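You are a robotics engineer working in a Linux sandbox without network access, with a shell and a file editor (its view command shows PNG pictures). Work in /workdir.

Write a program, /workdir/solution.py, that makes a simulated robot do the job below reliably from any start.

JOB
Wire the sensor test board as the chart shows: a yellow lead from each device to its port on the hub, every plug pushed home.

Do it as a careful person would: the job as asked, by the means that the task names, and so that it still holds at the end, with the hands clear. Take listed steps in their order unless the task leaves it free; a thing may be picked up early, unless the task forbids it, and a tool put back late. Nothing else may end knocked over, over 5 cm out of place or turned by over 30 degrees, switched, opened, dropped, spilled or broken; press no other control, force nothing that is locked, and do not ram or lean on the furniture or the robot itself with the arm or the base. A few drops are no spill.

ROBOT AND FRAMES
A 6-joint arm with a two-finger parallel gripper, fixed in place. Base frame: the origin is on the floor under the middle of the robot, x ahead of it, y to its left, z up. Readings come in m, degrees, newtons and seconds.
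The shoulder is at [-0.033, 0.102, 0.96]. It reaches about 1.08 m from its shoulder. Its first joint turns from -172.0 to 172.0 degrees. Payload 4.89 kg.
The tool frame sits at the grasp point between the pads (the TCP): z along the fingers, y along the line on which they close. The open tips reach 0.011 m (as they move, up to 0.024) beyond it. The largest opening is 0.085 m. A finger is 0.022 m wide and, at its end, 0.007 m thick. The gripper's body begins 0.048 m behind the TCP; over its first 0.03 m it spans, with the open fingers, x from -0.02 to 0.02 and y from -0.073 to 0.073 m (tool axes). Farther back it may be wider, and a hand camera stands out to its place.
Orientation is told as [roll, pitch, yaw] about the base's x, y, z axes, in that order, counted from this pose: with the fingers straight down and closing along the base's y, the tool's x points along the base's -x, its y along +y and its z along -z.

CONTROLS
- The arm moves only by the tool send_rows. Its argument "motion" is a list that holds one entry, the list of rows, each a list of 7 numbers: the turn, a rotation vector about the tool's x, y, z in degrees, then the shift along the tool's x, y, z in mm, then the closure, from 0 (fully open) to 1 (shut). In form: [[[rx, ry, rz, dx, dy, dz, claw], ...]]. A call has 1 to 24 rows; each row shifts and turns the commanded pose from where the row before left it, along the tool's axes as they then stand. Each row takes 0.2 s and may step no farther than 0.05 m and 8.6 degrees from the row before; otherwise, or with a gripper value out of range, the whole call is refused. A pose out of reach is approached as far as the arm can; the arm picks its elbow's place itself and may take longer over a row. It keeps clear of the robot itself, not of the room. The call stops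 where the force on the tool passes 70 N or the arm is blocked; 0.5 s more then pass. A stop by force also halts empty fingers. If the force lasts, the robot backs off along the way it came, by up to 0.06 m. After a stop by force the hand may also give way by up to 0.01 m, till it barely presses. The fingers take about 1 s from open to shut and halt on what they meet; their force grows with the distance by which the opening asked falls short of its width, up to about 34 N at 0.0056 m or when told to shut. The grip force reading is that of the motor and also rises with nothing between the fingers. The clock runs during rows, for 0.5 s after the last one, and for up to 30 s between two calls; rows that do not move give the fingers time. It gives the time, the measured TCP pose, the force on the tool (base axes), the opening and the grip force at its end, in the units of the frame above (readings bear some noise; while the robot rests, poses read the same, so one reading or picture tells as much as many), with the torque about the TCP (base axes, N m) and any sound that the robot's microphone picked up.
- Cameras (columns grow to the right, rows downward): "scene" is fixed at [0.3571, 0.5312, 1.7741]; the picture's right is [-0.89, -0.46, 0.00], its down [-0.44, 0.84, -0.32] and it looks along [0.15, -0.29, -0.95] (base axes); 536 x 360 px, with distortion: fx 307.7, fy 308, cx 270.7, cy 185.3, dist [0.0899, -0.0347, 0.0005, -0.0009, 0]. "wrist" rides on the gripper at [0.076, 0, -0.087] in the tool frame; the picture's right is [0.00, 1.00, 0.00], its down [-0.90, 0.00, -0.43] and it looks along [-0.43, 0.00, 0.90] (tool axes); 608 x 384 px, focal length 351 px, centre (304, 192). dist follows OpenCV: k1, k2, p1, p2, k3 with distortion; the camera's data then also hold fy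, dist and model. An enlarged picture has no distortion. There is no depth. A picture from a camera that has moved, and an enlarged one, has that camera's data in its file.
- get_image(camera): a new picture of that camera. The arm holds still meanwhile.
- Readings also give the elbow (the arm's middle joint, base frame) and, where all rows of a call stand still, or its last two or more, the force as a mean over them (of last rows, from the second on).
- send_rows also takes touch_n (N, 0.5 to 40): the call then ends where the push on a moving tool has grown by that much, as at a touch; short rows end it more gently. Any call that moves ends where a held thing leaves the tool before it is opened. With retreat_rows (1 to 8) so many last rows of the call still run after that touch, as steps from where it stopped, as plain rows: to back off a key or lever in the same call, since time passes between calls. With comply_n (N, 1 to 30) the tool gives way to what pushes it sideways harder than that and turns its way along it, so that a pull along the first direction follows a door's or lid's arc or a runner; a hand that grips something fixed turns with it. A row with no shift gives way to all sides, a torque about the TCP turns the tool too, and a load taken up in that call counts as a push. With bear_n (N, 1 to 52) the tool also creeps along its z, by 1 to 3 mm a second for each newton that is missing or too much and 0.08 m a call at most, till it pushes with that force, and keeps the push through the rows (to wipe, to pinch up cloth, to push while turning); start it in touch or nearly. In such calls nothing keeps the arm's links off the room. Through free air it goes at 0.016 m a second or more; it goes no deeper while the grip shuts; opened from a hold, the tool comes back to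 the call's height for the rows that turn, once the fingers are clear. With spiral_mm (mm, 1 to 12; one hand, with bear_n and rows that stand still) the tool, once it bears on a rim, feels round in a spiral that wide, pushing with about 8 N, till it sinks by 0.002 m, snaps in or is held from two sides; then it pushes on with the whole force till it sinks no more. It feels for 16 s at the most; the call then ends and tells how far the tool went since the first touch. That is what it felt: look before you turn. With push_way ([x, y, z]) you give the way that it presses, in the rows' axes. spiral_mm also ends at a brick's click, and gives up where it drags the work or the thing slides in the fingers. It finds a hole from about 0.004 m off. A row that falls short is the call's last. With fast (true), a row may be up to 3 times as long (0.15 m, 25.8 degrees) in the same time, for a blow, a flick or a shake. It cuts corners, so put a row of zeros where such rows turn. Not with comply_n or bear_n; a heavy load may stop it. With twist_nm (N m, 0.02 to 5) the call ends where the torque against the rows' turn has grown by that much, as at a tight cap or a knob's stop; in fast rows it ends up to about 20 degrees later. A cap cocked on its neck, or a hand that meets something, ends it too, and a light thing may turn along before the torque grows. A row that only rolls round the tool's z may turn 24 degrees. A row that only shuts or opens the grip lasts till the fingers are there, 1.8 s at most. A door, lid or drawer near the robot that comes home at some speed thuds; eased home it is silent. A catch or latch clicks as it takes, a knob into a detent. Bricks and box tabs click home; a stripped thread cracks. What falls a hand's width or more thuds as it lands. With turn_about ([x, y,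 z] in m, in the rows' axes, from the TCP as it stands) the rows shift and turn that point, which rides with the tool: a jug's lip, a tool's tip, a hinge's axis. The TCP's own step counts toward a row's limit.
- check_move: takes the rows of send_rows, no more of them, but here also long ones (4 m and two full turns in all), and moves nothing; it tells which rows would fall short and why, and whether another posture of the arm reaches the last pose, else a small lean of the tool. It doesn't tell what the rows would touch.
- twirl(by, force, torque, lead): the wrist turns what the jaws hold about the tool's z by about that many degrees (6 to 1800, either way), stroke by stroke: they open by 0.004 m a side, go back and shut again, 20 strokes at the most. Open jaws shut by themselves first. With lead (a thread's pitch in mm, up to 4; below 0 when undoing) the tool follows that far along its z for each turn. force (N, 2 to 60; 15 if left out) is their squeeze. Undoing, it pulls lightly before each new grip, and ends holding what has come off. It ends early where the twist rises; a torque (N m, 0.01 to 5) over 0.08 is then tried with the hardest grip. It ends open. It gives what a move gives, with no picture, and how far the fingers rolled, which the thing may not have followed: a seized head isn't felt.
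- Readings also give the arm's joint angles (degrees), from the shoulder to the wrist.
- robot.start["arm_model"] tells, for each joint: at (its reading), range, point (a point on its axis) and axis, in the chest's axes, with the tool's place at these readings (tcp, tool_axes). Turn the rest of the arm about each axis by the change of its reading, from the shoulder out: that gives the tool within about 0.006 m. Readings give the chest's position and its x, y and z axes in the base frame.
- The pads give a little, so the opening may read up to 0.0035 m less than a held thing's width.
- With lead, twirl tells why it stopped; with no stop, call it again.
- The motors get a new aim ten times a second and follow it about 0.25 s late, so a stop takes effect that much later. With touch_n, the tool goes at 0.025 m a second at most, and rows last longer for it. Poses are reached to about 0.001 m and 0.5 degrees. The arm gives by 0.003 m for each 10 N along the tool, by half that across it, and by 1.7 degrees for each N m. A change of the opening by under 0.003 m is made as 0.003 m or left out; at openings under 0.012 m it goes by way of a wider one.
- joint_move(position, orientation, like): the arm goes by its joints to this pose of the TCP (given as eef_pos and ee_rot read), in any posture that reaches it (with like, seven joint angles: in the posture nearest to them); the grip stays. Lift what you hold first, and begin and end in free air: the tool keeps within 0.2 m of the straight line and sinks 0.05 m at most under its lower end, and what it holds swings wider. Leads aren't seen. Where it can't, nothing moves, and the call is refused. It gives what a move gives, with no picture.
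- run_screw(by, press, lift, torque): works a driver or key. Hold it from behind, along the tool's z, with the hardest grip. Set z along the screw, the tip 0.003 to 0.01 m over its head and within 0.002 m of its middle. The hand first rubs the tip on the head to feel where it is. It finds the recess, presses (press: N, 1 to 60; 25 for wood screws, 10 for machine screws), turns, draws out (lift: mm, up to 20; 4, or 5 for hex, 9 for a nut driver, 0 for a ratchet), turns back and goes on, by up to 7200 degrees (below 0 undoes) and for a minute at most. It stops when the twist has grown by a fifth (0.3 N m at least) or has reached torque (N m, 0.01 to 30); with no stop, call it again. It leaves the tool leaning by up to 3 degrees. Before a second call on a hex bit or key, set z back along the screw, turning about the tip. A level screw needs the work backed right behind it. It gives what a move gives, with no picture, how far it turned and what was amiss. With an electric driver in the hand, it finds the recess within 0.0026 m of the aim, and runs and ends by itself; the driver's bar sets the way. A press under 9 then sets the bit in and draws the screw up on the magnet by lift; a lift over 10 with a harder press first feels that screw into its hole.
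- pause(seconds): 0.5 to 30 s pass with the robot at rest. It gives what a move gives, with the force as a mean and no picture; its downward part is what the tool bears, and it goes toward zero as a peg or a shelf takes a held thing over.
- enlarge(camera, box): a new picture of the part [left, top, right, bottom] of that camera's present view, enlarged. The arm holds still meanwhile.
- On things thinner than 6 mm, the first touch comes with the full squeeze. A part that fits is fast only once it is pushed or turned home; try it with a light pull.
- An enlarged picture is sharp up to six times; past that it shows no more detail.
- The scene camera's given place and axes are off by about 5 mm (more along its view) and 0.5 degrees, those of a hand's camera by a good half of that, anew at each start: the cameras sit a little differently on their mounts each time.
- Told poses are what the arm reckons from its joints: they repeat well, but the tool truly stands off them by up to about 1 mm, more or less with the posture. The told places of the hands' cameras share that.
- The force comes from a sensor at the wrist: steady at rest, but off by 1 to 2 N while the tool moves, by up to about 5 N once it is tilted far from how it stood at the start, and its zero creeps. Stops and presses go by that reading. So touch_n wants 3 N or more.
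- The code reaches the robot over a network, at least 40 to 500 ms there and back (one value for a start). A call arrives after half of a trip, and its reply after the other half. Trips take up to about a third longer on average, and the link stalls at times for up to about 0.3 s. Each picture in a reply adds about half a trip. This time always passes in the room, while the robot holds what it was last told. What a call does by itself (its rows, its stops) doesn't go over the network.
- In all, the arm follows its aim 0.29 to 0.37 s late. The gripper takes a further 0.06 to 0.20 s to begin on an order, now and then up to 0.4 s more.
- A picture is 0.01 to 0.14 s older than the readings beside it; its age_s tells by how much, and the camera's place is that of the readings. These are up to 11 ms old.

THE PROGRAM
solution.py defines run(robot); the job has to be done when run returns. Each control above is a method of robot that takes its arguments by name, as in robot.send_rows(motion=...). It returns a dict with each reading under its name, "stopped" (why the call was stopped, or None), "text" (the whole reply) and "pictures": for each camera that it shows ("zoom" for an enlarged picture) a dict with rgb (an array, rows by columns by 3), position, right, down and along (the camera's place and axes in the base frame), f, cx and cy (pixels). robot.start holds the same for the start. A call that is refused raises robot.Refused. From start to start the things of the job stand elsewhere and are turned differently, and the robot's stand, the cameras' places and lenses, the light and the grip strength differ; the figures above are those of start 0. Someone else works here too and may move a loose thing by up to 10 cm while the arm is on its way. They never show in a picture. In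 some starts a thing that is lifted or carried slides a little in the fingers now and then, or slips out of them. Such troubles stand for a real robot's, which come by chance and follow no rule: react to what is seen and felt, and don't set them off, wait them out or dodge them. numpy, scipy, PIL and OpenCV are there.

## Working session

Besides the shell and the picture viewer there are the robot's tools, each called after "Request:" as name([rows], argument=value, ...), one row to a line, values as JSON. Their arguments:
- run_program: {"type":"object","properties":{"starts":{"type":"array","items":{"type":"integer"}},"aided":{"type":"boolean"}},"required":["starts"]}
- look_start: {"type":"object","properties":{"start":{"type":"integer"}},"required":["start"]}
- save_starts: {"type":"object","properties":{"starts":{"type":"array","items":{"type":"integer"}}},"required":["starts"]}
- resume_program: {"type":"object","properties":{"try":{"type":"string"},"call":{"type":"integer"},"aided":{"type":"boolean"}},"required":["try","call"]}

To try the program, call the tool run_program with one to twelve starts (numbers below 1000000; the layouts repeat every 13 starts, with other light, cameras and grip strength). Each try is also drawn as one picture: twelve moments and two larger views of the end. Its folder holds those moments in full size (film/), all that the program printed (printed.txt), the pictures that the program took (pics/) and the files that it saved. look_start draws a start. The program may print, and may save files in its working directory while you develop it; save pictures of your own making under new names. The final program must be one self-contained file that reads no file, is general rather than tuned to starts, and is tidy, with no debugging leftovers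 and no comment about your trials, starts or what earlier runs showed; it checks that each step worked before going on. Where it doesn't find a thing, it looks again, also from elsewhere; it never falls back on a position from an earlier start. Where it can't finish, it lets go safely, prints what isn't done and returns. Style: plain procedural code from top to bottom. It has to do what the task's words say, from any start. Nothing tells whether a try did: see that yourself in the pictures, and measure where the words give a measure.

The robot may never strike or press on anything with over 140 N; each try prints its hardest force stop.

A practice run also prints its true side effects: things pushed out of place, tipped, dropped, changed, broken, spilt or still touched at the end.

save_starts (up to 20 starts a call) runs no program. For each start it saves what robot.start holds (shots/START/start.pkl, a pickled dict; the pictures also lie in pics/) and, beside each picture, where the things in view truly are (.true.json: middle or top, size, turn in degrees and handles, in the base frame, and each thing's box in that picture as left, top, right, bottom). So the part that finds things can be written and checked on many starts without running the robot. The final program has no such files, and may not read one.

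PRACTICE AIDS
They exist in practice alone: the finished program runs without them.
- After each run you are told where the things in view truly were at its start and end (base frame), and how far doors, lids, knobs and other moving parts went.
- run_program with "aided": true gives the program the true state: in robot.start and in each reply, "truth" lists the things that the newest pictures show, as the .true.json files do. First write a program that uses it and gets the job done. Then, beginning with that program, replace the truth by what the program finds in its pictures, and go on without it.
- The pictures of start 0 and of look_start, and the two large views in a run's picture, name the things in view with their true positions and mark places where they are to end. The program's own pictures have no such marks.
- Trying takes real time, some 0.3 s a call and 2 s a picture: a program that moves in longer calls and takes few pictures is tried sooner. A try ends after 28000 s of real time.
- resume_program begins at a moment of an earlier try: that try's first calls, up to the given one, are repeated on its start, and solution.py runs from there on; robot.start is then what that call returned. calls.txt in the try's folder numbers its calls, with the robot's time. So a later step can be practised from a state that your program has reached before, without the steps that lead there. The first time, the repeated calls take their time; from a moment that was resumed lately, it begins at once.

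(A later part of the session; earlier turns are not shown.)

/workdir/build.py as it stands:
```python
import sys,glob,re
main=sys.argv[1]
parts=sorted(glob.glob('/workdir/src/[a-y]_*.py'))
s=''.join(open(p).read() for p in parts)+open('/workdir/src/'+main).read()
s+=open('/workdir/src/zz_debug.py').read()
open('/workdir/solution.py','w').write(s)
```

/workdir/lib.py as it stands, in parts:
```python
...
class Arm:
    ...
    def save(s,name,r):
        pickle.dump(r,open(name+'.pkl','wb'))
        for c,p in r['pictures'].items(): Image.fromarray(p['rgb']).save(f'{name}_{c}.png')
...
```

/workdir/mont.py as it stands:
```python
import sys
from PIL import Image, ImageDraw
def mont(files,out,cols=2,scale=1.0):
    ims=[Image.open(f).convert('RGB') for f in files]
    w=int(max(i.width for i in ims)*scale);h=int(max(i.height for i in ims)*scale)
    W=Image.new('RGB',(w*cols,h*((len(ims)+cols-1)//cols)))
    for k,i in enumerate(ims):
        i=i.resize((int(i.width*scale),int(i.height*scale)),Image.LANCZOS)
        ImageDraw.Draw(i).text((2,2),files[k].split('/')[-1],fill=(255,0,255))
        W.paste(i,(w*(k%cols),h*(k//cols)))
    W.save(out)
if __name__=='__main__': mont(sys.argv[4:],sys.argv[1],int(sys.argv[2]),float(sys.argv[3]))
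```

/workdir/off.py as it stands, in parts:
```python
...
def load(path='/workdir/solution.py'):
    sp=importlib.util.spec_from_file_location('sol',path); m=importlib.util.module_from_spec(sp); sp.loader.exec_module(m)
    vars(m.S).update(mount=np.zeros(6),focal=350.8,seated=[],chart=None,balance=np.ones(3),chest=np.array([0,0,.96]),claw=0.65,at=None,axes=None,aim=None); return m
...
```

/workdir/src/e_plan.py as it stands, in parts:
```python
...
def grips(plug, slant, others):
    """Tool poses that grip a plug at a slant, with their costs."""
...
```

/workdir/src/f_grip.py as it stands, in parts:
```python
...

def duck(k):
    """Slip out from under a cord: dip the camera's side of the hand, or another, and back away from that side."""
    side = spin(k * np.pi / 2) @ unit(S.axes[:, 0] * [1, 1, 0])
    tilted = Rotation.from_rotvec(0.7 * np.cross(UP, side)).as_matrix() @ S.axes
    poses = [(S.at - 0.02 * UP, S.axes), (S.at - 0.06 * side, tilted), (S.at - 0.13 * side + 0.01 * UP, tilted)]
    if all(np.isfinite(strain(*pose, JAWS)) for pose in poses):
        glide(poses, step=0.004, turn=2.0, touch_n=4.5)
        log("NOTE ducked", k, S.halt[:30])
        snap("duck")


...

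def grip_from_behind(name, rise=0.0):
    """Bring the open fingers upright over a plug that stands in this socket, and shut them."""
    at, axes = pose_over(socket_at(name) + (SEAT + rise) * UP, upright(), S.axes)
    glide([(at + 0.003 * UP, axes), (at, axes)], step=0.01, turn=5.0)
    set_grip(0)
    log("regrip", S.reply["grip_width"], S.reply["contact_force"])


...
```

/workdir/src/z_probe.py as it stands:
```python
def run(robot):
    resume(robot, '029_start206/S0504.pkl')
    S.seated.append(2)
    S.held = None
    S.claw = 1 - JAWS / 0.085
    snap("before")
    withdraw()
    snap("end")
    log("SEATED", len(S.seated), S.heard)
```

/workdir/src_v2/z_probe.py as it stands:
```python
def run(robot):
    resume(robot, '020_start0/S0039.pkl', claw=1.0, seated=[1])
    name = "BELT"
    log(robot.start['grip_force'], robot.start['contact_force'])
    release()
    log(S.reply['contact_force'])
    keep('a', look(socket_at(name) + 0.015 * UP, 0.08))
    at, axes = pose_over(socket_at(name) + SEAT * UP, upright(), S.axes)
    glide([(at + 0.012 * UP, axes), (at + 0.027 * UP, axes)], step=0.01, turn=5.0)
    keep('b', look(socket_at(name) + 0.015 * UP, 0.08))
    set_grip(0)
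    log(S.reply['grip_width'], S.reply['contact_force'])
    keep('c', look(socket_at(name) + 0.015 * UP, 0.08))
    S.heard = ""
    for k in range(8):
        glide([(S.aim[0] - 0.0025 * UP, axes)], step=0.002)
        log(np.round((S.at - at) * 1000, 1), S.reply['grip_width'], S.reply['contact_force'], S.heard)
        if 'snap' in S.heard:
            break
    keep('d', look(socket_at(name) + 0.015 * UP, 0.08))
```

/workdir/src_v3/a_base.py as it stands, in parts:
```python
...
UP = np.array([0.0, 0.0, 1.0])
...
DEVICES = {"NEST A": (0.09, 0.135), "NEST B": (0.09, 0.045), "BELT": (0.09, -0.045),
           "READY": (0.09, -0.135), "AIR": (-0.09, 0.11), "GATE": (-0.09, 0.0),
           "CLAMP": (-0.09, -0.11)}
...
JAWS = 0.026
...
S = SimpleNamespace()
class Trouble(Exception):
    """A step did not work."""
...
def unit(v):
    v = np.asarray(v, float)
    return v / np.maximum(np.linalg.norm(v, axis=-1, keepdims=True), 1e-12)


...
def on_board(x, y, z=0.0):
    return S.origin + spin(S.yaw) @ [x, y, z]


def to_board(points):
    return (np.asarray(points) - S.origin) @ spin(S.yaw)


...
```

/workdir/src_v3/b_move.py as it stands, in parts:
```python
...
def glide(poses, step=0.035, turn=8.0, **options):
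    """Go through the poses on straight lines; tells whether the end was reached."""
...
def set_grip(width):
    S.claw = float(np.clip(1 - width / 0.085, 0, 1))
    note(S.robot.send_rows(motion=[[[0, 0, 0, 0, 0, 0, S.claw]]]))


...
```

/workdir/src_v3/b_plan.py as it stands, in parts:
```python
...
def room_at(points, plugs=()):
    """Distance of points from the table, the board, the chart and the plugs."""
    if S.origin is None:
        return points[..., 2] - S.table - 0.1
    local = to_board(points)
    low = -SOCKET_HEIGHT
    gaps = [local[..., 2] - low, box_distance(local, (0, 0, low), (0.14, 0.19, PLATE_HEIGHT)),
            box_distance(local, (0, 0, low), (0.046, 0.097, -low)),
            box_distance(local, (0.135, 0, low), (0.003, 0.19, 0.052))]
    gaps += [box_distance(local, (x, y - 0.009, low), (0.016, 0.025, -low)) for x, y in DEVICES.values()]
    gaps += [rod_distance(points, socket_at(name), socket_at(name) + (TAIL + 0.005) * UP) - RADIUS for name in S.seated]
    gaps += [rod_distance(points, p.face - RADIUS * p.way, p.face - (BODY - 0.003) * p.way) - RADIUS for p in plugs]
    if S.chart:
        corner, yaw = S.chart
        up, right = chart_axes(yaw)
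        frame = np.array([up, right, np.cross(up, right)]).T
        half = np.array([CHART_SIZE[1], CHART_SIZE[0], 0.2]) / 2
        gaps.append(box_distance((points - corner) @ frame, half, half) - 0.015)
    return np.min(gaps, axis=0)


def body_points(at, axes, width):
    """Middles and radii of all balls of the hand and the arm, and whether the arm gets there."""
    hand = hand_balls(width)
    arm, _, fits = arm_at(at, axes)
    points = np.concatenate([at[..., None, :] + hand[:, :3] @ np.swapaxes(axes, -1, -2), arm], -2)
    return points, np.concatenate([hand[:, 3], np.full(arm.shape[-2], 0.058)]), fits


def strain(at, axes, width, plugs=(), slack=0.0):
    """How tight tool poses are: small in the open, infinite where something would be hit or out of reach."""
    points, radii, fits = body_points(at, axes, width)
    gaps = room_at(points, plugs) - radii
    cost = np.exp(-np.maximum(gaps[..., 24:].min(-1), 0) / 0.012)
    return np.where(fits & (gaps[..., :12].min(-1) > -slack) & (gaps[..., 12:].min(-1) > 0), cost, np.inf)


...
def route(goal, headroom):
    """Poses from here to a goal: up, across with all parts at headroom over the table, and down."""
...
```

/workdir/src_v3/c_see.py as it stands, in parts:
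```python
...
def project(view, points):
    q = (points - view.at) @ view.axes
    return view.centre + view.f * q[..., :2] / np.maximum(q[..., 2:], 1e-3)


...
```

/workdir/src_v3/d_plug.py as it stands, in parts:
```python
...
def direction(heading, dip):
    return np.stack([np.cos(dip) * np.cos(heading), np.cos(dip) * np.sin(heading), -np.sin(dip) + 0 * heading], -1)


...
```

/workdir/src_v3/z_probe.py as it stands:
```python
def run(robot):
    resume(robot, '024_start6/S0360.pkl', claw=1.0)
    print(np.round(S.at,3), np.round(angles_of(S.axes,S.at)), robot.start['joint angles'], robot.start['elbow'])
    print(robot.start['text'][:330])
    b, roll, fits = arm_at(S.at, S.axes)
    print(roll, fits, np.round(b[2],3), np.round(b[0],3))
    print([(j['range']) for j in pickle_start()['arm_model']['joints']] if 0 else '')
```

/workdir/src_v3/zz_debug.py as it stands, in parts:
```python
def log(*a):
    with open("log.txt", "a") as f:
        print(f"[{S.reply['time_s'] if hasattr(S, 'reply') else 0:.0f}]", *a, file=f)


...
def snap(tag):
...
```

View /workdir/v/m.png

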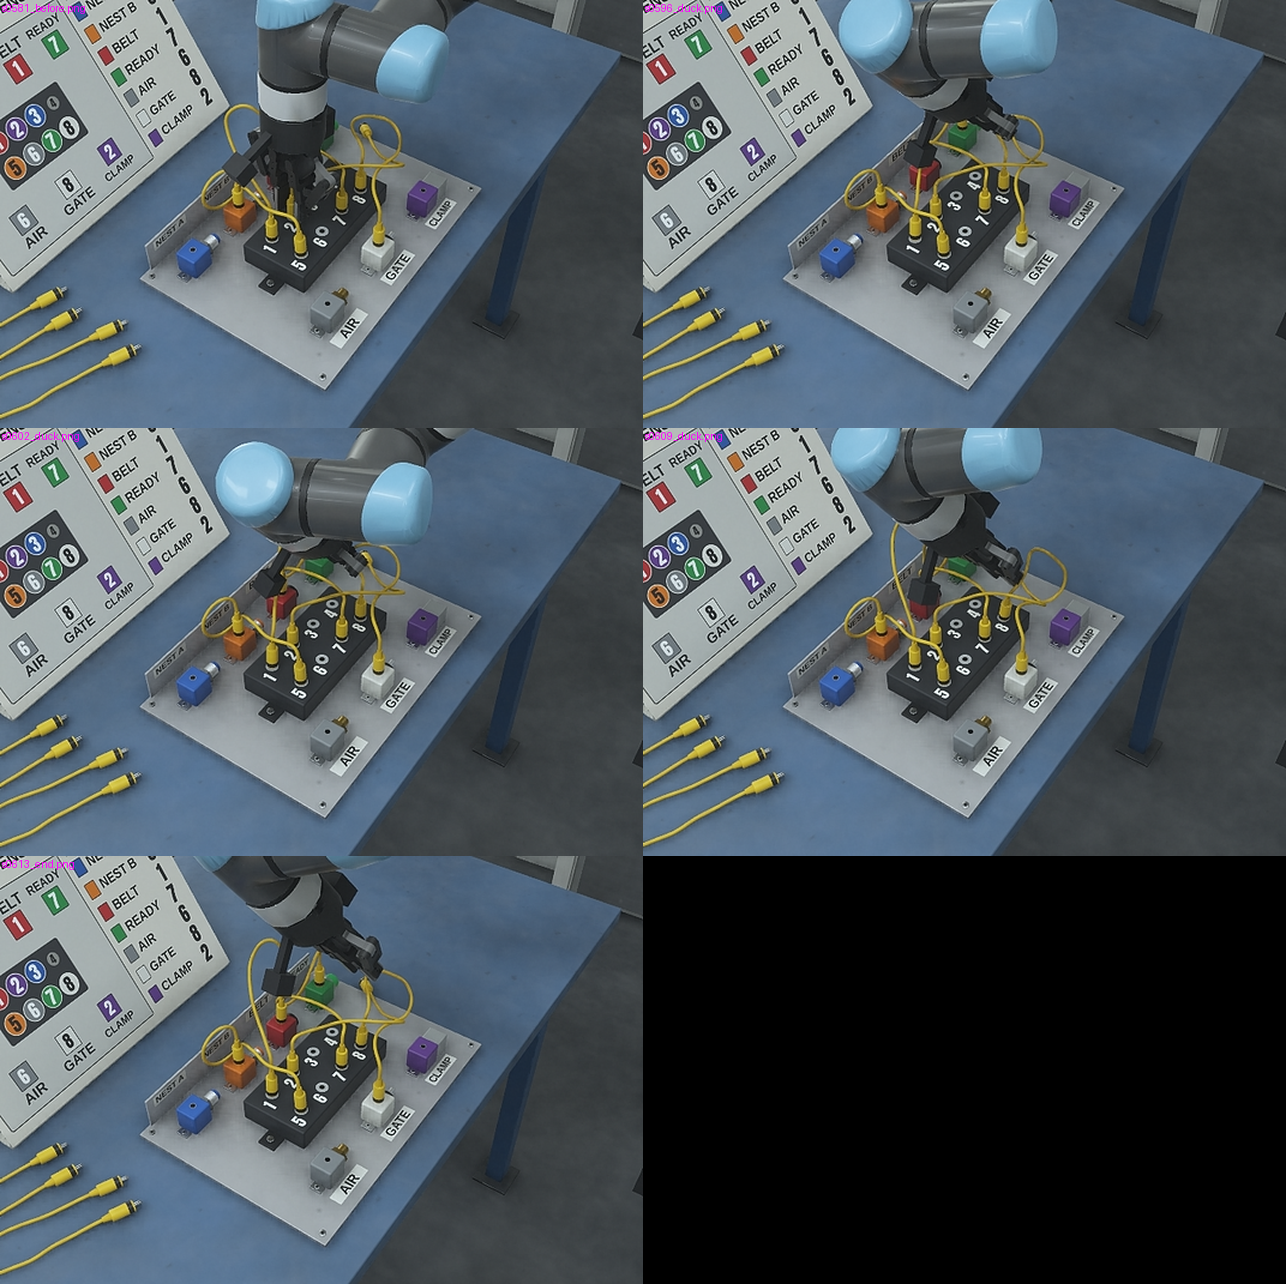

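```bash
cd /workdir && python3 - <<'E'
p='src/f_grip.py'; s=open(p).read()
a=s.index('def duck(k):'); b=s.index('def grip_from_behind')
s=s[:a]+'''def duck(side):
    """Slip out from under a cord: dip the side of the hand on which it lies, and back away from there."""
    tilted = Rotation.from_rotvec(0.5 * np.cross(UP, side)).as_matrix() @ S.axes
    poses = [(S.at - 0.02 * UP, S.axes), (S.at - 0.05 * side - 0.01 * UP, tilted), (S.at - 0.1 * side, tilted)]
    if all(np.isfinite(strain(*pose, JAWS)) for pose in poses):
        glide(poses, step=0.004, turn=2.0, touch_n=4.5)
        log("NOTE ducked", np.round(side, 2), S.halt[:30])
        snap("duck")


def withdraw():
    """Draw the open fingers back from a plug and up, without pulling on a cord that lies over the hand."""
    back, rest = -S.axes[:, 2], np.array(S.reply["ft_torque"])
    path = [S.at + 0.02 * back + 0.01 * UP, S.at + 0.05 * back + 0.07 * UP]
    for _ in range(4):
        top = np.array([*path[-1][:2], max(path[-1][2], S.table + 0.17)])
        if glide([(place, S.axes) for place in (*path, top)], step=0.004, touch_n=5) or "reach" in S.halt:
            return
        log("NOTE hooked", np.round(to_board(S.at), 3), S.reply["contact_force"], S.reply["ft_torque"], rest)
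        duck(unit(np.cross(S.reply["ft_torque"] - rest, UP) + 1e-6 * S.axes[:, 0] * [1, 1, 0]))
        path = [S.at]


'''+s[b:]
open(p,'w').write(s)
E
python3 build.py z_probe.py
```

```text
(no output)
```

Request:
resume_program(try="runs/029_start206", call=318, aided=true)

```text
start 206: the program ran to its end; ended at 605 s after 10 calls; force stops 0; side effects: none; picture: runs/032_start206/film.png
truly, at the start (base frame, m): yellow lead middle [0.455, 0.565, 0.743]; yellow plug middle [0.46, 0.464, 0.747], turned 21.0 degrees; yellow plug middle [0.499, 0.474, 0.747], turned -175.0 degrees; yellow lead middle [0.557, 0.567, 0.743]; yellow plug middle [0.546, 0.466, 0.747], turned 12.0 degrees; yellow plug middle [0.586, 0.47, 0.747], turned 176.0 degrees; yellow lead middle [0.689, 0.573, 0.743]; yellow plug middle [0.629, 0.491, 0.747], turned -18.0 degrees; yellow plug middle [0.665, 0.474, 0.747], turned 146.0 degrees; yellow lead middle [0.769, 0.582, 0.743]; yellow plug middle [0.72, 0.493, 0.747], turned -11.0 degrees; yellow plug middle [0.757, 0.481, 0.747], turned 153.0 degrees; yellow lead middle [0.56, -0.144, 0.743]; yellow plug middle [0.496, -0.064, 0.747], turned 36.0 degrees; yellow plug middle [0.532, -0.046, 0.747], turned -166.0 degrees; yellow lead middle [0.656, -0.14, 0.743]
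truly, at the end (base frame, m): yellow lead middle [0.627, 0.232, 0.876]; yellow plug middle [0.644, 0.167, 0.793], turned -111.0 degrees; yellow plug middle [0.578, 0.275, 0.793], turned -79.0 degrees; yellow lead middle [0.626, 0.271, 0.818]; yellow plug middle [0.534, 0.276, 0.793], turned -113.0 degrees; yellow plug middle [0.645, 0.255, 0.792], turned 150.0 degrees; yellow lead middle [0.689, 0.573, 0.743]; yellow plug middle [0.629, 0.491, 0.747], turned -18.0 degrees; yellow plug middle [0.665, 0.474, 0.747], turned 146.0 degrees; yellow lead middle [0.769, 0.582, 0.743]; yellow plug middle [0.72, 0.493, 0.747], turned -11.0 degrees; yellow plug middle [0.757, 0.481, 0.747], turned 153.0 degrees; yellow lead middle [0.616, 0.141, 0.821]; yellow lead middle [0.52, 0.136, 0.838]; yellow plug middle [0.533, 0.144, 0.792], turned -69.0 degrees; yellow plug middle [0.465, 0.21, 0.792], turned -83.0 degrees
```

```bash
cd /workdir && cat runs/032_start206/log.txt | cut -c1-200; python3 mont.py v/m.png 3 0.9 runs/032_start206/s*.png
```

```text
[586] STOPPED stopped in row 16: the force on the tool changed by as much as was ask [-0.2, -0.5, -2.6]
[586] NOTE hooked [0.023 0.02  0.089] [-0.2, -0.5, -2.6] [0.11, 0.1, -0.01] [ 0.08 -0.03 -0.01]
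[590] STOPPED stopped in row 15: the force on the tool changed by as much as was ask [2.0, -1.4, -0.6]
[590] NOTE ducked [ 0.97 -0.22  0.  ] stopped in row 15: the force o
[593] STOPPED stopped in row 12: the force on the tool changed by as much as was ask [-0.2, -1.0, -3.0]
[593] NOTE hooked [0.002 0.025 0.107] [-0.2, -1.0, -3.0] [0.21, 0.16, -0.03] [ 0.08 -0.03 -0.01]
[602] NOTE ducked [ 0.83 -0.56  0.  ] 
[605] SEATED 9 snap
```

View /workdir/v/m.png

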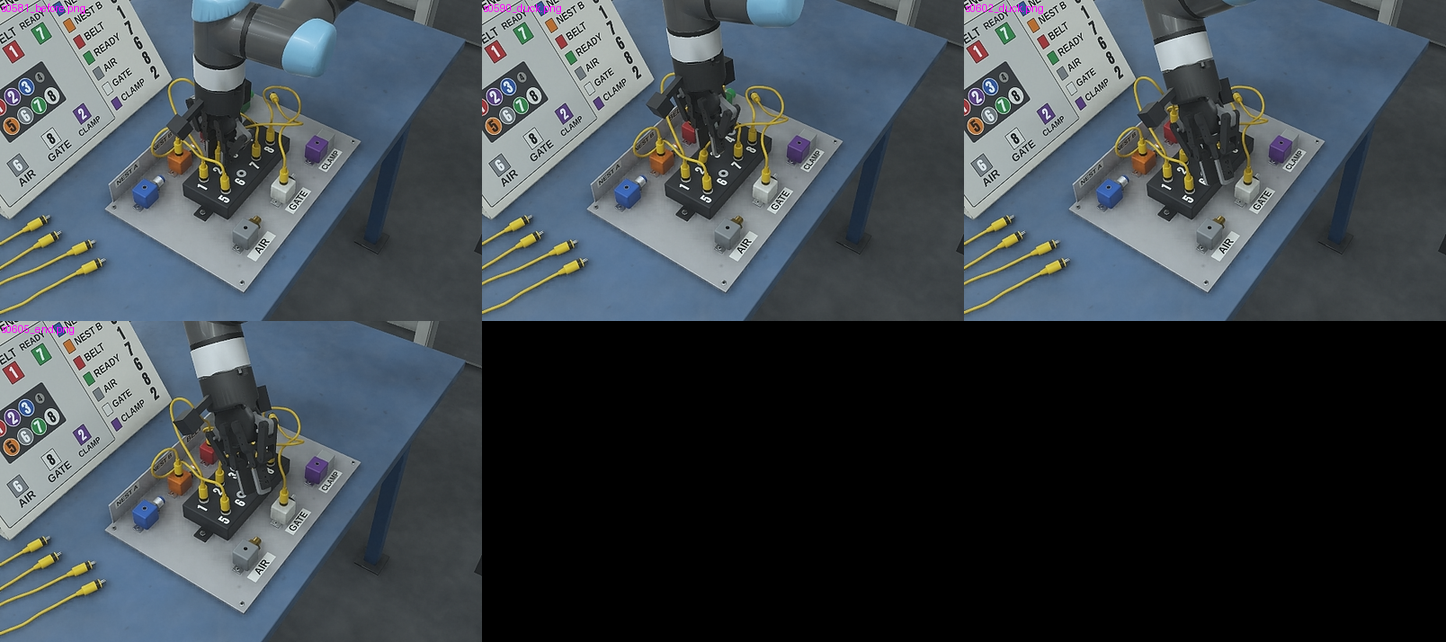

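```bash
cd /workdir && sed -i 's/S.table + 0.17)\])/S.table + 0.2)])/' src/f_grip.py && grep -n "S.table + 0.2)" src/f_grip.py; diff src/z_main.py src/z_drop.py; cat sm.py; cat runs/029_start206/printed.txt | head -5; sed -n 1,200p runs/029_start203/log.txt | grep -A14 "===== CLAMP" | cut -c1-170 | head -60
```

```text
183:        top = np.array([*path[-1][:2], max(path[-1][2], S.table + 0.2)])
20,21c20
<     S.seated, S.sides, S.resting, S.stray, S.fallen = [], {}, [], None, False
<     S.setbacks, S.attempt = 0, 0
---
>     S.seated, S.sides, S.resting, S.stray, S.setbacks = [], {}, [], None, 0
39a39,63
> import os, inspect as _insp
> _PLANS = [{("BELT", 1): 0.6, ("NEST B", 3): 1.0, ("CLAMP", 3): 0.6},
>           {("GATE", 2): 1.0, ("READY", 4): 0.6, ("AIR", 3): 1.0},
>           {("NEST B", 2): 1.0, ("NEST A", 4): 0.7, ("AIR", 1): 0.5},
>           {("BELT", 3): 0.7, ("CLAMP", 2): 1.0, ("NEST A", 3): 1.0}]
> _travel, _connect, _count = travel, connect, {}
> 
> 
> def connect(device, port):
>     S.device = device
>     return _connect(device, port)
> 
> 
> def travel(at, axes, headroom=0.15):
>     if S.held and _insp.stack()[1].function in ("lay_out", "plug_in"):
>         plan = _PLANS[int(abs(S.origin[0] * 1e5)) % 4] if not os.getcwd().split("start")[-1].isdigit() else _PLANS[(int(os.getcwd().split("start")[-1]) - 1) % 4]
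>         n = _count[S.device] = _count.get(S.device, 0) + 1
>         if (S.device, n) in plan:
>             poses = route((at, axes), headroom)
>             glide(poses[:max(1, int(round(len(poses) * plan[S.device, n])))], step=0.03)
>             set_grip(0.03)
>             set_grip(0)
>             log("NOTE FORCED DROP", n, np.round(to_board(S.at), 2), os.getcwd()[-8:])
>             raise Trouble("the plug slipped out of the fingers")
>     return _travel(at, axes, headroom)
import sys,glob,re,os
# brief summary of runs
for d in sorted(glob.glob(f'/workdir/runs/{sys.argv[1]}_start*')):
    if not os.path.exists(d+'/log.txt'): continue
    out=[]; last=''
    for l in open(d+'/log.txt'):
        l=l.strip(); t=l.split(']')[0][1:]; b=l.split('] ',1)[-1]
        if b.startswith('board'): out.append(b[:32])
        elif b.startswith('====='): out.append('\n '+t+' '+b[6:]+':')
        elif b.startswith('grip slant'):
            n=[float(x) for x in re.findall(r'-?\d+\.?\d*',b)]
            import math
            out.append('g%d(%d,%d h%d d%d)'%(n[0],round(n[4]*100),round(n[5]*100),math.degrees(math.atan2(n[8],n[7])),math.degrees(math.asin(-n[9]))))
        elif b.startswith('closed'):
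            n=[float(x) for x in re.findall(r'-?\d+\.?\d*',b)]
            if not 0.013<n[0]<0.0146 or max(map(abs,n[2:]))>7: out.append(b)
            gf=n[1]
        elif b.startswith('insert'): out.append('>'+re.match(r'insert (.*?) \d+\.\d+ \[',b).group(1))
        elif b.startswith('hold'):
            n=[float(x) for x in re.findall(r'-?\d+\.?\d*',b)]
            if abs(n[0])>3 or abs(n[2])>6 or min(-n[3],n[4])<0.3: out.append(t+':'+b)
        elif b.startswith('HEARD pop'): pop=True; last='pop'; out.append('pop')
        elif b.startswith('pulled pop'): out.pop() if out[-1]=='pop' else 0
        elif 'NOSNAP' in b or re.match(r'TROUBLE|STOPPED|SPIRAL|SHOULDER|PUT|HEARD|route|pulled|NOTE',b): out.append(t+':'+re.sub(r'stopped in row \d+: (it sank.*|the force on the tool changed by as much as was ask)?','',b)[:60])
        elif b.startswith('SEATED'): out.append('\n '+t+' '+b+' grip %s'%gf)
    print(os.path.basename(d),*out)
[440] ===== CLAMP
[448] side -1.0 [(16, -23, 0.93), (20, -24, 0.93)]
[448] landing [-0.004 -0.227 -0.031]
[454] found [(16, -23, -3, 80, 0, 0.96), (20, -24, -3, 80, 0, 0.95)]
[454] grip slant 35 [-100.   55.    0.] [ 0.16  -0.232 -0.031] [ 0.17  0.99 -0.  ]
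[458] recheck (0.91, array([-0.2, -0.3,  0. ]))
[460] recheck (0.91, array([0.4, 0.2, 0. ]))
[463] closed 0.014 29.7 [-0.4, -2.0, 0.9]
[476] insert CLAMP 0.36 [-70. -35.  -0.]
[478] hold [ 0.6 -0.6  0. ] [-0.91  0.54  0.64]
[480] hole 0.73 [ 0.4 -0.6  0. ]
[483] touch 0 [-0.8  0.1  4.9] 
[485] pushed [-0.6  0.  -0.3] snap
[492] regrip 0.014 [0.4, -0.2, 0.4]
[494] HEARD pop
--
[570] ===== CLAMP
[578] side -1.0 [(13, -20, 0.9)]
[588] found [(13, -20, -3, -31, 10, 0.9)]
[593] found [(13, -20, -3, -30, 14, 0.93)]
[599] found []
[603] found [(13, -20, -3, -31, 11, 0.9)]
[608] found [(13, -20, -3, -30, 14, 0.93)]
[614] found []
[618] found []
[627] found []
[640] found []
[647] found [(17, 24, -3, -103, 0, 0.8)]
[647] TROUBLE the lead's free plug was not found
[657] ===== CLAMP
[657] landing [-0.038 -0.221 -0.031]
[669] regrip 0.0144 [0.1, -1.5, 4.2]
[671] HEARD pop
[671] pulled pop 
[702] insert 2 0.36 [-100.    0.    0.]
[704] hold [1.  4.  2.9] [-0.74  0.99  0.12]
[706] hole 0.97 [0. 0. 0.]
[709] NOTE probe 0 [-1.1  0.5  8.8] 
[712] NOTE probe 0.0028 [ 0.5  2.5 13.1] 
[714] NOTE probe -0.0028 [-0.7 -2.5 13.1] 
[717] NOTE probe 0.0056 [ 0.9  5.2 13.3] 
[720] NOTE probe -0.0056 [-0.7 -4.8 13.5] 
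[720] NOTE length 2.9
[722] insert 2 0.74 [-50.  -3.   0.]
```

```bash
cd /workdir && cat > t16.py <<'E'
import off,pickle,numpy as np
m=off.load(); m.log=lambda *a:None
vars(m.S).update(pickle.load(open('runs/029_start203/S0570.pkl','rb')))
print(m.S.origin,np.degrees(m.S.yaw),m.to_board(m.S.chart[0]),np.degrees(m.S.chart[1]))
way=m.direction(np.radians(-30),np.radians(13)); face=m.on_board(0.13,-0.2,-0.031)
p=m.SimpleNamespace(face=face,way=way,middle=face-0.017*way,views=2)
for sl in (25,35,45,60,75,90,105,-35,-45,-60,-75,-90):
    at,axes,c=m.grips(p,sl,[])
    pts,r,fits=m.body_points(at,axes,m.JAWS); g=m.room_at(pts)-r
    k=np.where(fits,g.min(-1),-1).argmax()
    print(sl,round(c.min(),2),'fits',fits.sum(),'best gap',np.round(g[k].min()*1000,1),'ball',g[k].argmin(),np.round(m.to_board(pts[k,g[k].argmin()]),3))
E
python3 build.py z_main.py; python3 t16.py; python3 mont.py v/m.png 2 1.2 runs/029_start203/s05*.png
```

```text
[0.50572353 0.1601701  0.77823052] -0.024188539321467365 [ 0.22253677  0.15226277 -0.0352    ] 9.975811460678534
25 inf fits 24 best gap -11.1 ball 44 [-0.159 -0.137  0.009]
35 inf fits 23 best gap -2.5 ball 3 [ 0.108 -0.199 -0.039]
45 inf fits 21 best gap -2.0 ball 3 [ 0.106 -0.198 -0.038]
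60 inf fits 25 best gap -1.4 ball 3 [ 0.103 -0.197 -0.038]
75 inf fits 21 best gap -8.0 ball 17 [ 0.131 -0.18   0.01 ]
90 inf fits 21 best gap -10.2 ball 16 [ 0.136 -0.173 -0.028]
105 inf fits 17 best gap -5.4 ball 11 [ 0.118 -0.205 -0.042]
-35 inf fits 22 best gap -2.5 ball 10 [ 0.108 -0.199 -0.039]
-45 inf fits 20 best gap -2.0 ball 10 [ 0.106 -0.198 -0.038]
-60 inf fits 25 best gap -1.4 ball 10 [ 0.103 -0.197 -0.038]
-75 inf fits 23 best gap -3.5 ball 3 [ 0.134 -0.188 -0.013]
-90 inf fits 22 best gap -5.6 ball 2 [ 0.117 -0.204 -0.042]
```

View /workdir/v/m.png

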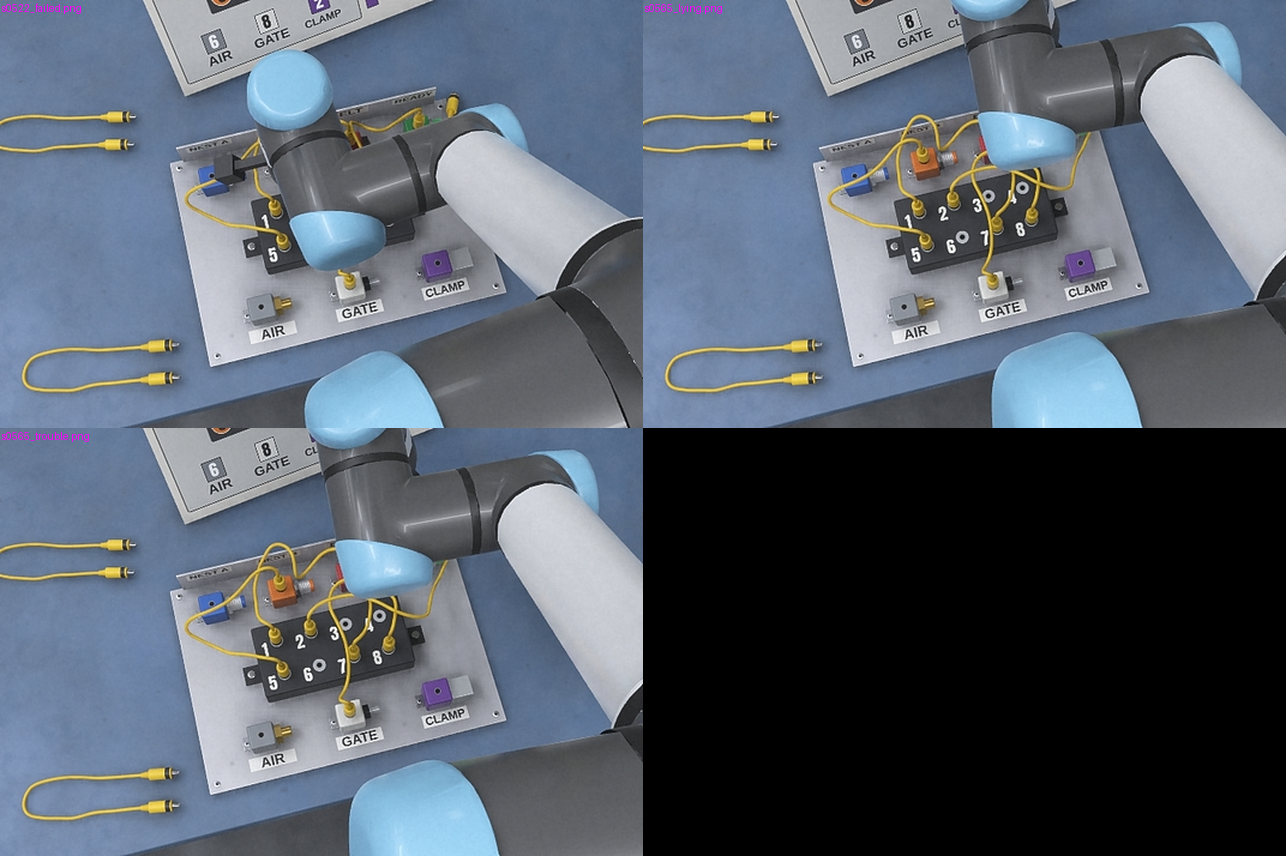

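```bash
cd /workdir && cat > t17.py <<'E'
import off,pickle,numpy as np,glob,cv2
from PIL import Image
from mont import mont
m=off.load()
vars(m.S).update(pickle.load(open('runs/029_start203/Send.pkl','rb')))
fs=[]
for f in sorted(glob.glob('runs/029_start203/k*check.pkl'))[:3]:
    v=pickle.load(open(f,'rb')); im=v.rgb.astype(np.uint8).copy()
    for y in (-0.19,-0.18,-0.17,0.17,0.18,0.19):
        for z in np.linspace(-0.034,0.014,8):
            u=m.project(v,m.on_board(0.135,y,z)); cv2.circle(im,(int(u[0]),int(u[1])),0,(255,0,0),-1)
    o='v/c%d.png'%len(fs); Image.fromarray(im).save(o); fs.append(o)
mont(fs[:2],'v/m.png',2,1.3)
E
python3 t17.py
```

```text
(no output)
```

View /workdir/v/m.png

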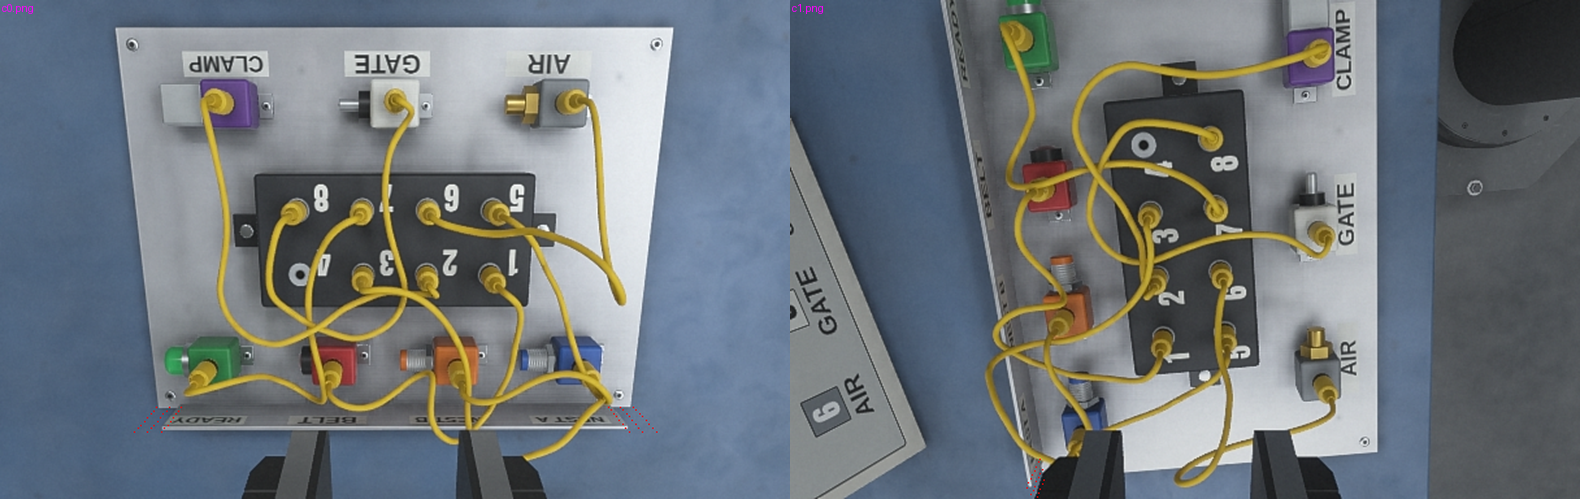

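```bash
cd /workdir && sed -i 's/(0.003, 0.19, 0.052)/(0.003, 0.172, 0.052)/' src/b_plan.py && sed -i '/snap("duck")/d' src/f_grip.py && cat > harness.py <<'E'
import os, inspect as _insp
_rng = np.random.default_rng(int(os.getcwd().split("start")[-1]) if os.getcwd().split("start")[-1].isdigit() else 0)
_PLAN = {(str(d), int(_rng.integers(1, 4))): _rng.uniform(0.3, 1.0) for d in _rng.choice(list(DEVICES), 2, replace=False)}
_travel, _connect, _count = travel, connect, {}


def connect(device, port):
    S.device = device
    return _connect(device, port)


def travel(at, axes, headroom=0.15):
    if S.held and _insp.stack()[1].function in ("lay_out", "plug_in"):
        n = _count[S.device] = _count.get(S.device, 0) + 1
        if (S.device, n) in _PLAN:
            poses = route((at, axes), headroom)
            glide(poses[:max(1, int(round(len(poses) * _PLAN[S.device, n])))], step=0.03)
            set_grip(0.03)
            set_grip(0)
            log("NOTE FORCED DROP", n, np.round(to_board(S.at), 2))
            raise Trouble("the plug slipped out of the fingers")
    return _travel(at, axes, headroom)
E
cat src/z_main.py harness.py > src/z_drop.py && python3 build.py z_drop.py && python3 -c "import solution; print(solution._PLAN)"
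```

```text
{('GATE', 1): 0.32868146675533627, ('AIR', 1): 0.8692891674401906}
```

Request:
run_program(starts=[301,302,303,304,305,306], aided=true)

```text
start 301: the program ran to its end; ended at 1436 s after 691 calls; force stops 0; side effects: none; picture: runs/033_start301/film.png
truly, at the start (base frame, m): yellow lead middle [0.496, 0.655, 0.743]; yellow plug middle [0.494, 0.554, 0.747], turned 17.0 degrees; yellow plug middle [0.533, 0.561, 0.747], turned -179.0 degrees; yellow lead middle [0.611, 0.664, 0.743]; yellow plug middle [0.599, 0.563, 0.747], turned 11.0 degrees; yellow plug middle [0.639, 0.567, 0.747], turned 176.0 degrees; yellow lead middle [0.678, 0.658, 0.743]; yellow plug middle [0.68, 0.556, 0.747], turned 19.0 degrees; yellow plug middle [0.719, 0.565, 0.747], turned -177.0 degrees; yellow lead middle [0.771, 0.649, 0.743]; yellow plug middle [0.754, 0.549, 0.747], turned 8.0 degrees; yellow plug middle [0.794, 0.55, 0.747], turned 173.0 degrees; yellow lead middle [0.494, -0.042, 0.743]; yellow plug middle [0.525, 0.055, 0.747], turned -21.0 degrees; yellow plug middle [0.561, 0.036, 0.747], turned 137.0 degrees; yellow lead middle [0.639, -0.025, 0.743]
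truly, at the end (base frame, m): yellow lead middle [0.629, 0.335, 0.816]; yellow plug middle [0.627, 0.376, 0.792], turned -75.0 degrees; yellow plug middle [0.695, 0.265, 0.792], turned -4.0 degrees; yellow lead middle [0.659, 0.402, 0.804]; yellow plug middle [0.696, 0.355, 0.793], turned -152.0 degrees; yellow plug middle [0.583, 0.377, 0.793], turned -48.0 degrees; yellow lead middle [0.62, 0.375, 0.808]; yellow plug middle [0.627, 0.288, 0.792], turned -30.0 degrees; yellow plug middle [0.695, 0.444, 0.792], turned 107.0 degrees; yellow lead middle [0.566, 0.404, 0.806]; yellow plug middle [0.583, 0.332, 0.793], turned -124.0 degrees; yellow plug middle [0.515, 0.42, 0.792], turned -129.0 degrees; yellow lead middle [0.537, 0.227, 0.813]; yellow plug middle [0.515, 0.31, 0.792], turned 1.0 degrees; yellow plug middle [0.583, 0.244, 0.792], turned -71.0 degrees; yellow lead middle [0.605, 0.198, 0.824]

start 302: the program ran to its end; ended at 1620 s after 674 calls; force stops 0; side effects: none; picture: runs/033_start302/film.png
truly, at the start (base frame, m): yellow lead middle [0.513, 0.546, 0.743]; yellow plug middle [0.545, 0.45, 0.747], turned 36.0 degrees; yellow plug middle [0.58, 0.469, 0.747], turned -160.0 degrees; yellow lead middle [0.653, 0.593, 0.743]; yellow plug middle [0.657, 0.491, 0.747], turned 20.0 degrees; yellow plug middle [0.696, 0.5, 0.747], turned -176.0 degrees; yellow lead middle [0.76, 0.541, 0.743]; yellow plug middle [0.743, 0.44, 0.747], turned 8.0 degrees; yellow plug middle [0.783, 0.441, 0.747], turned 173.0 degrees; yellow lead middle [0.877, 0.563, 0.743]; yellow plug middle [0.88, 0.461, 0.747], turned 20.0 degrees; yellow plug middle [0.919, 0.47, 0.747], turned -176.0 degrees; yellow lead middle [0.649,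 -0.154, 0.743]; yellow plug middle [0.624, -0.055, 0.747], turned 12.0 degrees; yellow plug middle [0.664, -0.053, 0.747], turned 169.0 degrees; yellow lead middle [0.709, -0.16, 0.743]
truly, at the end (base frame, m): yellow lead middle [0.704, 0.307, 0.821]; yellow plug middle [0.745, 0.255, 0.792], turned -76.0 degrees; yellow plug middle [0.633, 0.276, 0.792], turned -112.0 degrees; yellow lead middle [0.738, 0.238, 0.828]; yellow plug middle [0.678, 0.276, 0.792], turned -81.0 degrees; yellow plug middle [0.745, 0.165, 0.792], turned -24.0 degrees; yellow lead middle [0.67, 0.281, 0.812]; yellow plug middle [0.677, 0.188, 0.792], turned -40.0 degrees; yellow plug middle [0.745, 0.344, 0.792], turned 114.0 degrees; yellow lead middle [0.588, 0.297, 0.812]; yellow plug middle [0.565, 0.32, 0.792], turned 18.0 degrees; yellow plug middle [0.633, 0.232, 0.792], turned 14.0 degrees; yellow lead middle [0.637, 0.211, 0.806]; yellow plug middle [0.566, 0.21, 0.792], turned 43.0 degrees; yellow plug middle [0.633, 0.144, 0.792], turned -86.0 degrees; yellow lead middle [0.663, 0.107, 0.81]

start 303: the program ran to its end; ended at 4516 s after 1943 calls; force stops 0; side effects: tb lead1 a on the floor; tb lead1 b on the floor; picture: runs/033_start303/film.png
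truly, at the start (base frame, m): yellow lead middle [0.362, 0.682, 0.743]; yellow plug middle [0.39, 0.585, 0.747], turned 34.0 degrees; yellow plug middle [0.426, 0.603, 0.747], turned -162.0 degrees; yellow lead middle [0.508, 0.677, 0.743]; yellow plug middle [0.506, 0.575, 0.747], turned 17.0 degrees; yellow plug middle [0.545, 0.582, 0.747], turned -179.0 degrees; yellow lead middle [0.653, 0.686, 0.743]; yellow plug middle [0.601, 0.598, 0.747], turned -14.0 degrees; yellow plug middle [0.638, 0.585, 0.747], turned 149.0 degrees; yellow lead middle [0.718, 0.692, 0.743]; yellow plug middle [0.7, 0.592, 0.747], turned 9.0 degrees; yellow plug middle [0.74, 0.593, 0.747], turned 174.0 degrees; yellow lead middle [0.43, -0.062, 0.743]; yellow plug middle [0.435, 0.04, 0.747], turned -6.0 degrees; yellow plug middle [0.474, 0.03, 0.747], turned 152.0 degrees; yellow lead middle [0.601, -0.052, 0.743]
truly, at the end (base frame, m): yellow lead middle [0.59, 0.349, 0.809]; yellow plug middle [0.527, 0.376, 0.792], turned -160.0 degrees; yellow plug middle [0.595, 0.265, 0.792], turned 12.0 degrees; yellow lead middle [0.162, 0.317, 0.013]; yellow plug middle [0.292, 0.395, 0.007], turned 2.0 degrees; yellow plug middle [-0.004, 0.262, 0.009], turned -70.0 degrees; yellow lead middle [0.531, 0.376, 0.825]; yellow plug middle [0.526, 0.289, 0.795], turned -46.0 degrees; yellow plug middle [0.595, 0.445, 0.792], turned -162.0 degrees; yellow lead middle [0.528, 0.321, 0.818]; yellow plug middle [0.483, 0.376, 0.792], turned -113.0 degrees; yellow plug middle [0.595, 0.355, 0.792], turned 42.0 degrees; yellow lead middle [0.556, 0.238, 0.817]; yellow plug middle [0.595, 0.175, 0.792], turned -179.0 degrees; yellow plug middle [0.483, 0.288, 0.792], turned -87.0 degrees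; yellow lead middle [0.462, 0.231, 0.837]
Not done: the lead of AIR

start 304: the program ran to its end; ended at 1359 s after 654 calls; force stops 0; side effects: none; picture: runs/033_start304/film.png
truly, at the start (base frame, m): yellow lead middle [0.529, 0.626, 0.743]; yellow plug middle [0.493, 0.531, 0.747], turned -2.0 degrees; yellow plug middle [0.533, 0.525, 0.747], turned 162.0 degrees; yellow lead middle [0.617, 0.649, 0.743]; yellow plug middle [0.597, 0.546, 0.747], turned 21.0 degrees; yellow plug middle [0.626, 0.554, 0.747], turned 26.0 degrees; yellow lead middle [0.7, 0.598, 0.743]; yellow plug middle [0.688, 0.498, 0.747], turned 84.0 degrees; yellow plug middle [0.727, 0.499, 0.747], turned 158.0 degrees; yellow lead middle [0.792, 0.586, 0.743]; yellow plug middle [0.827, 0.491, 0.747], turned 38.0 degrees; yellow plug middle [0.861, 0.512, 0.747], turned -158.0 degrees; yellow lead middle [0.625, -0.099, 0.744]; yellow plug middle [0.553, -0.028, 0.747], turned 36.0 degrees; yellow plug middle [0.585, -0.004, 0.747], turned -1.0 degrees; yellow lead middle [0.653, -0.081, 0.744]
truly, at the end (base frame, m): yellow lead middle [0.627, 0.266, 0.809]; yellow plug middle [0.695, 0.215, 0.792], turned -113.0 degrees; yellow plug middle [0.627, 0.326, 0.792], turned -71.0 degrees; yellow lead middle [0.626, 0.351, 0.802]; yellow plug middle [0.583, 0.326, 0.792], turned -55.0 degrees; yellow plug middle [0.695, 0.305, 0.792], turned 107.0 degrees; yellow lead middle [0.635, 0.325, 0.813]; yellow plug middle [0.627, 0.238, 0.793], turned -40.0 degrees; yellow plug middle [0.695, 0.395, 0.792], turned 175.0 degrees; yellow lead middle [0.586, 0.346, 0.82]; yellow plug middle [0.515, 0.37, 0.792], turned 31.0 degrees; yellow plug middle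 [0.583, 0.282, 0.792], turned -136.0 degrees; yellow lead middle [0.539, 0.184, 0.81]; yellow plug middle [0.583, 0.194, 0.792], turned -81.0 degrees; yellow plug middle [0.515, 0.26, 0.792], turned -82.0 degrees; yellow lead middle [0.615, 0.154, 0.836]

start 305: the program ran to its end; ended at 1346 s after 666 calls; force stops 0; side effects: none; picture: runs/033_start305/film.png
truly, at the start (base frame, m): yellow lead middle [0.512, 0.56, 0.743]; yellow plug middle [0.464, 0.47, 0.747], turned -9.0 degrees; yellow plug middle [0.502, 0.459, 0.747], turned 151.0 degrees; yellow lead middle [0.59, 0.62, 0.744]; yellow plug middle [0.553, 0.517, 0.747], turned 162.0 degrees; yellow plug middle [0.59, 0.527, 0.747], turned -179.0 degrees; yellow lead middle [0.643, 0.613, 0.744]; yellow plug middle [0.646, 0.513, 0.747], turned 14.0 degrees; yellow plug middle [0.683, 0.518, 0.747], turned 15.0 degrees; yellow lead middle [0.773, 0.571, 0.743]; yellow plug middle [0.729, 0.48, 0.747], turned -8.0 degrees; yellow plug middle [0.767, 0.47, 0.747], turned 157.0 degrees; yellow lead middle [0.527, -0.163, 0.743]; yellow plug middle [0.516, -0.061, 0.747], turned 3.0 degrees; yellow plug middle [0.556, -0.065, 0.747], turned 161.0 degrees; yellow lead middle [0.637, -0.132, 0.743]
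truly, at the end (base frame, m): yellow lead middle [0.604, 0.305, 0.821]; yellow plug middle [0.645, 0.255, 0.792], turned -82.0 degrees; yellow plug middle [0.533, 0.276, 0.792], turned -127.0 degrees; yellow lead middle [0.571, 0.278, 0.811]; yellow plug middle [0.645, 0.344, 0.792], turned -65.0 degrees; yellow plug middle [0.577, 0.188, 0.792], turned 125.0 degrees; yellow lead middle [0.631, 0.242, 0.834]; yellow plug middle [0.577, 0.276, 0.792], turned -93.0 degrees; yellow plug middle [0.645, 0.165, 0.792], turned -8.0 degrees; yellow lead middle [0.511, 0.302, 0.804]; yellow plug middle [0.533, 0.232, 0.792], turned -124.0 degrees; yellow plug middle [0.466, 0.32, 0.792], turned -162.0 degrees; yellow lead middle [0.485, 0.133, 0.815]; yellow plug middle [0.465, 0.21, 0.792], turned 45.0 degrees; yellow plug middle [0.533, 0.144, 0.792], turned -137.0 degrees; yellow lead middle [0.554, 0.098, 0.824]

start 306: the program ran to its end; ended at 4650 s after 1955 calls; force stops 0; side effects: tb lead1 a on the floor; tb lead1 b on the floor; picture: runs/033_start306/film.png
truly, at the start (base frame, m): yellow lead middle [0.453, 0.705, 0.743]; yellow plug middle [0.421, 0.609, 0.747], turned -1.0 degrees; yellow plug middle [0.46, 0.604, 0.747], turned 163.0 degrees; yellow lead middle [0.581, 0.694, 0.745]; yellow plug middle [0.52, 0.611, 0.747], turned 154.0 degrees; yellow plug middle [0.557, 0.596, 0.747], turned 162.0 degrees; yellow lead middle [0.608, 0.643, 0.743]; yellow plug middle [0.6, 0.542, 0.747], turned 16.0 degrees; yellow plug middle [0.639, 0.546, 0.747], turned 176.0 degrees; yellow lead middle [0.741, 0.687, 0.743]; yellow plug middle [0.687, 0.601, 0.747], turned -14.0 degrees; yellow plug middle [0.725, 0.587, 0.747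], turned 150.0 degrees; yellow lead middle [0.437, -0.04, 0.743]; yellow plug middle [0.426, 0.062, 0.747], turned 3.0 degrees; yellow plug middle [0.466, 0.058, 0.747], turned 161.0 degrees; yellow lead middle [0.592, -0.082, 0.743]
truly, at the end (base frame, m): yellow lead middle [0.575, 0.319, 0.811]; yellow plug middle [0.528, 0.377, 0.793], turned 63.0 degrees; yellow plug middle [0.595, 0.264, 0.792], turned -27.0 degrees; yellow plug middle [0.361, 0.418, 0.007], turned -148.0 degrees; yellow lead middle [0.539, 0.396, 0.798]; yellow plug middle [0.483, 0.376, 0.792], turned -103.0 degrees; yellow plug middle [0.595, 0.355, 0.792], turned 100.0 degrees; yellow lead middle [0.518, 0.381, 0.825]; yellow plug middle [0.527, 0.288, 0.792], turned -42.0 degrees; yellow plug middle [0.595, 0.445, 0.792], turned 110.0 degrees; yellow lead middle [0.561, 0.237, 0.818]; yellow plug middle [0.595, 0.175, 0.792], turned 178.0 degrees; yellow plug middle [0.483, 0.288, 0.792], turned -80.0 degrees; yellow lead middle [0.459, 0.232, 0.856]; yellow plug middle [0.482, 0.243, 0.793], turned -68.0 degrees; yellow plug middle [0.415, 0.309, 0.793], turned -89.0 degrees
Not done: the lead of AIR
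```

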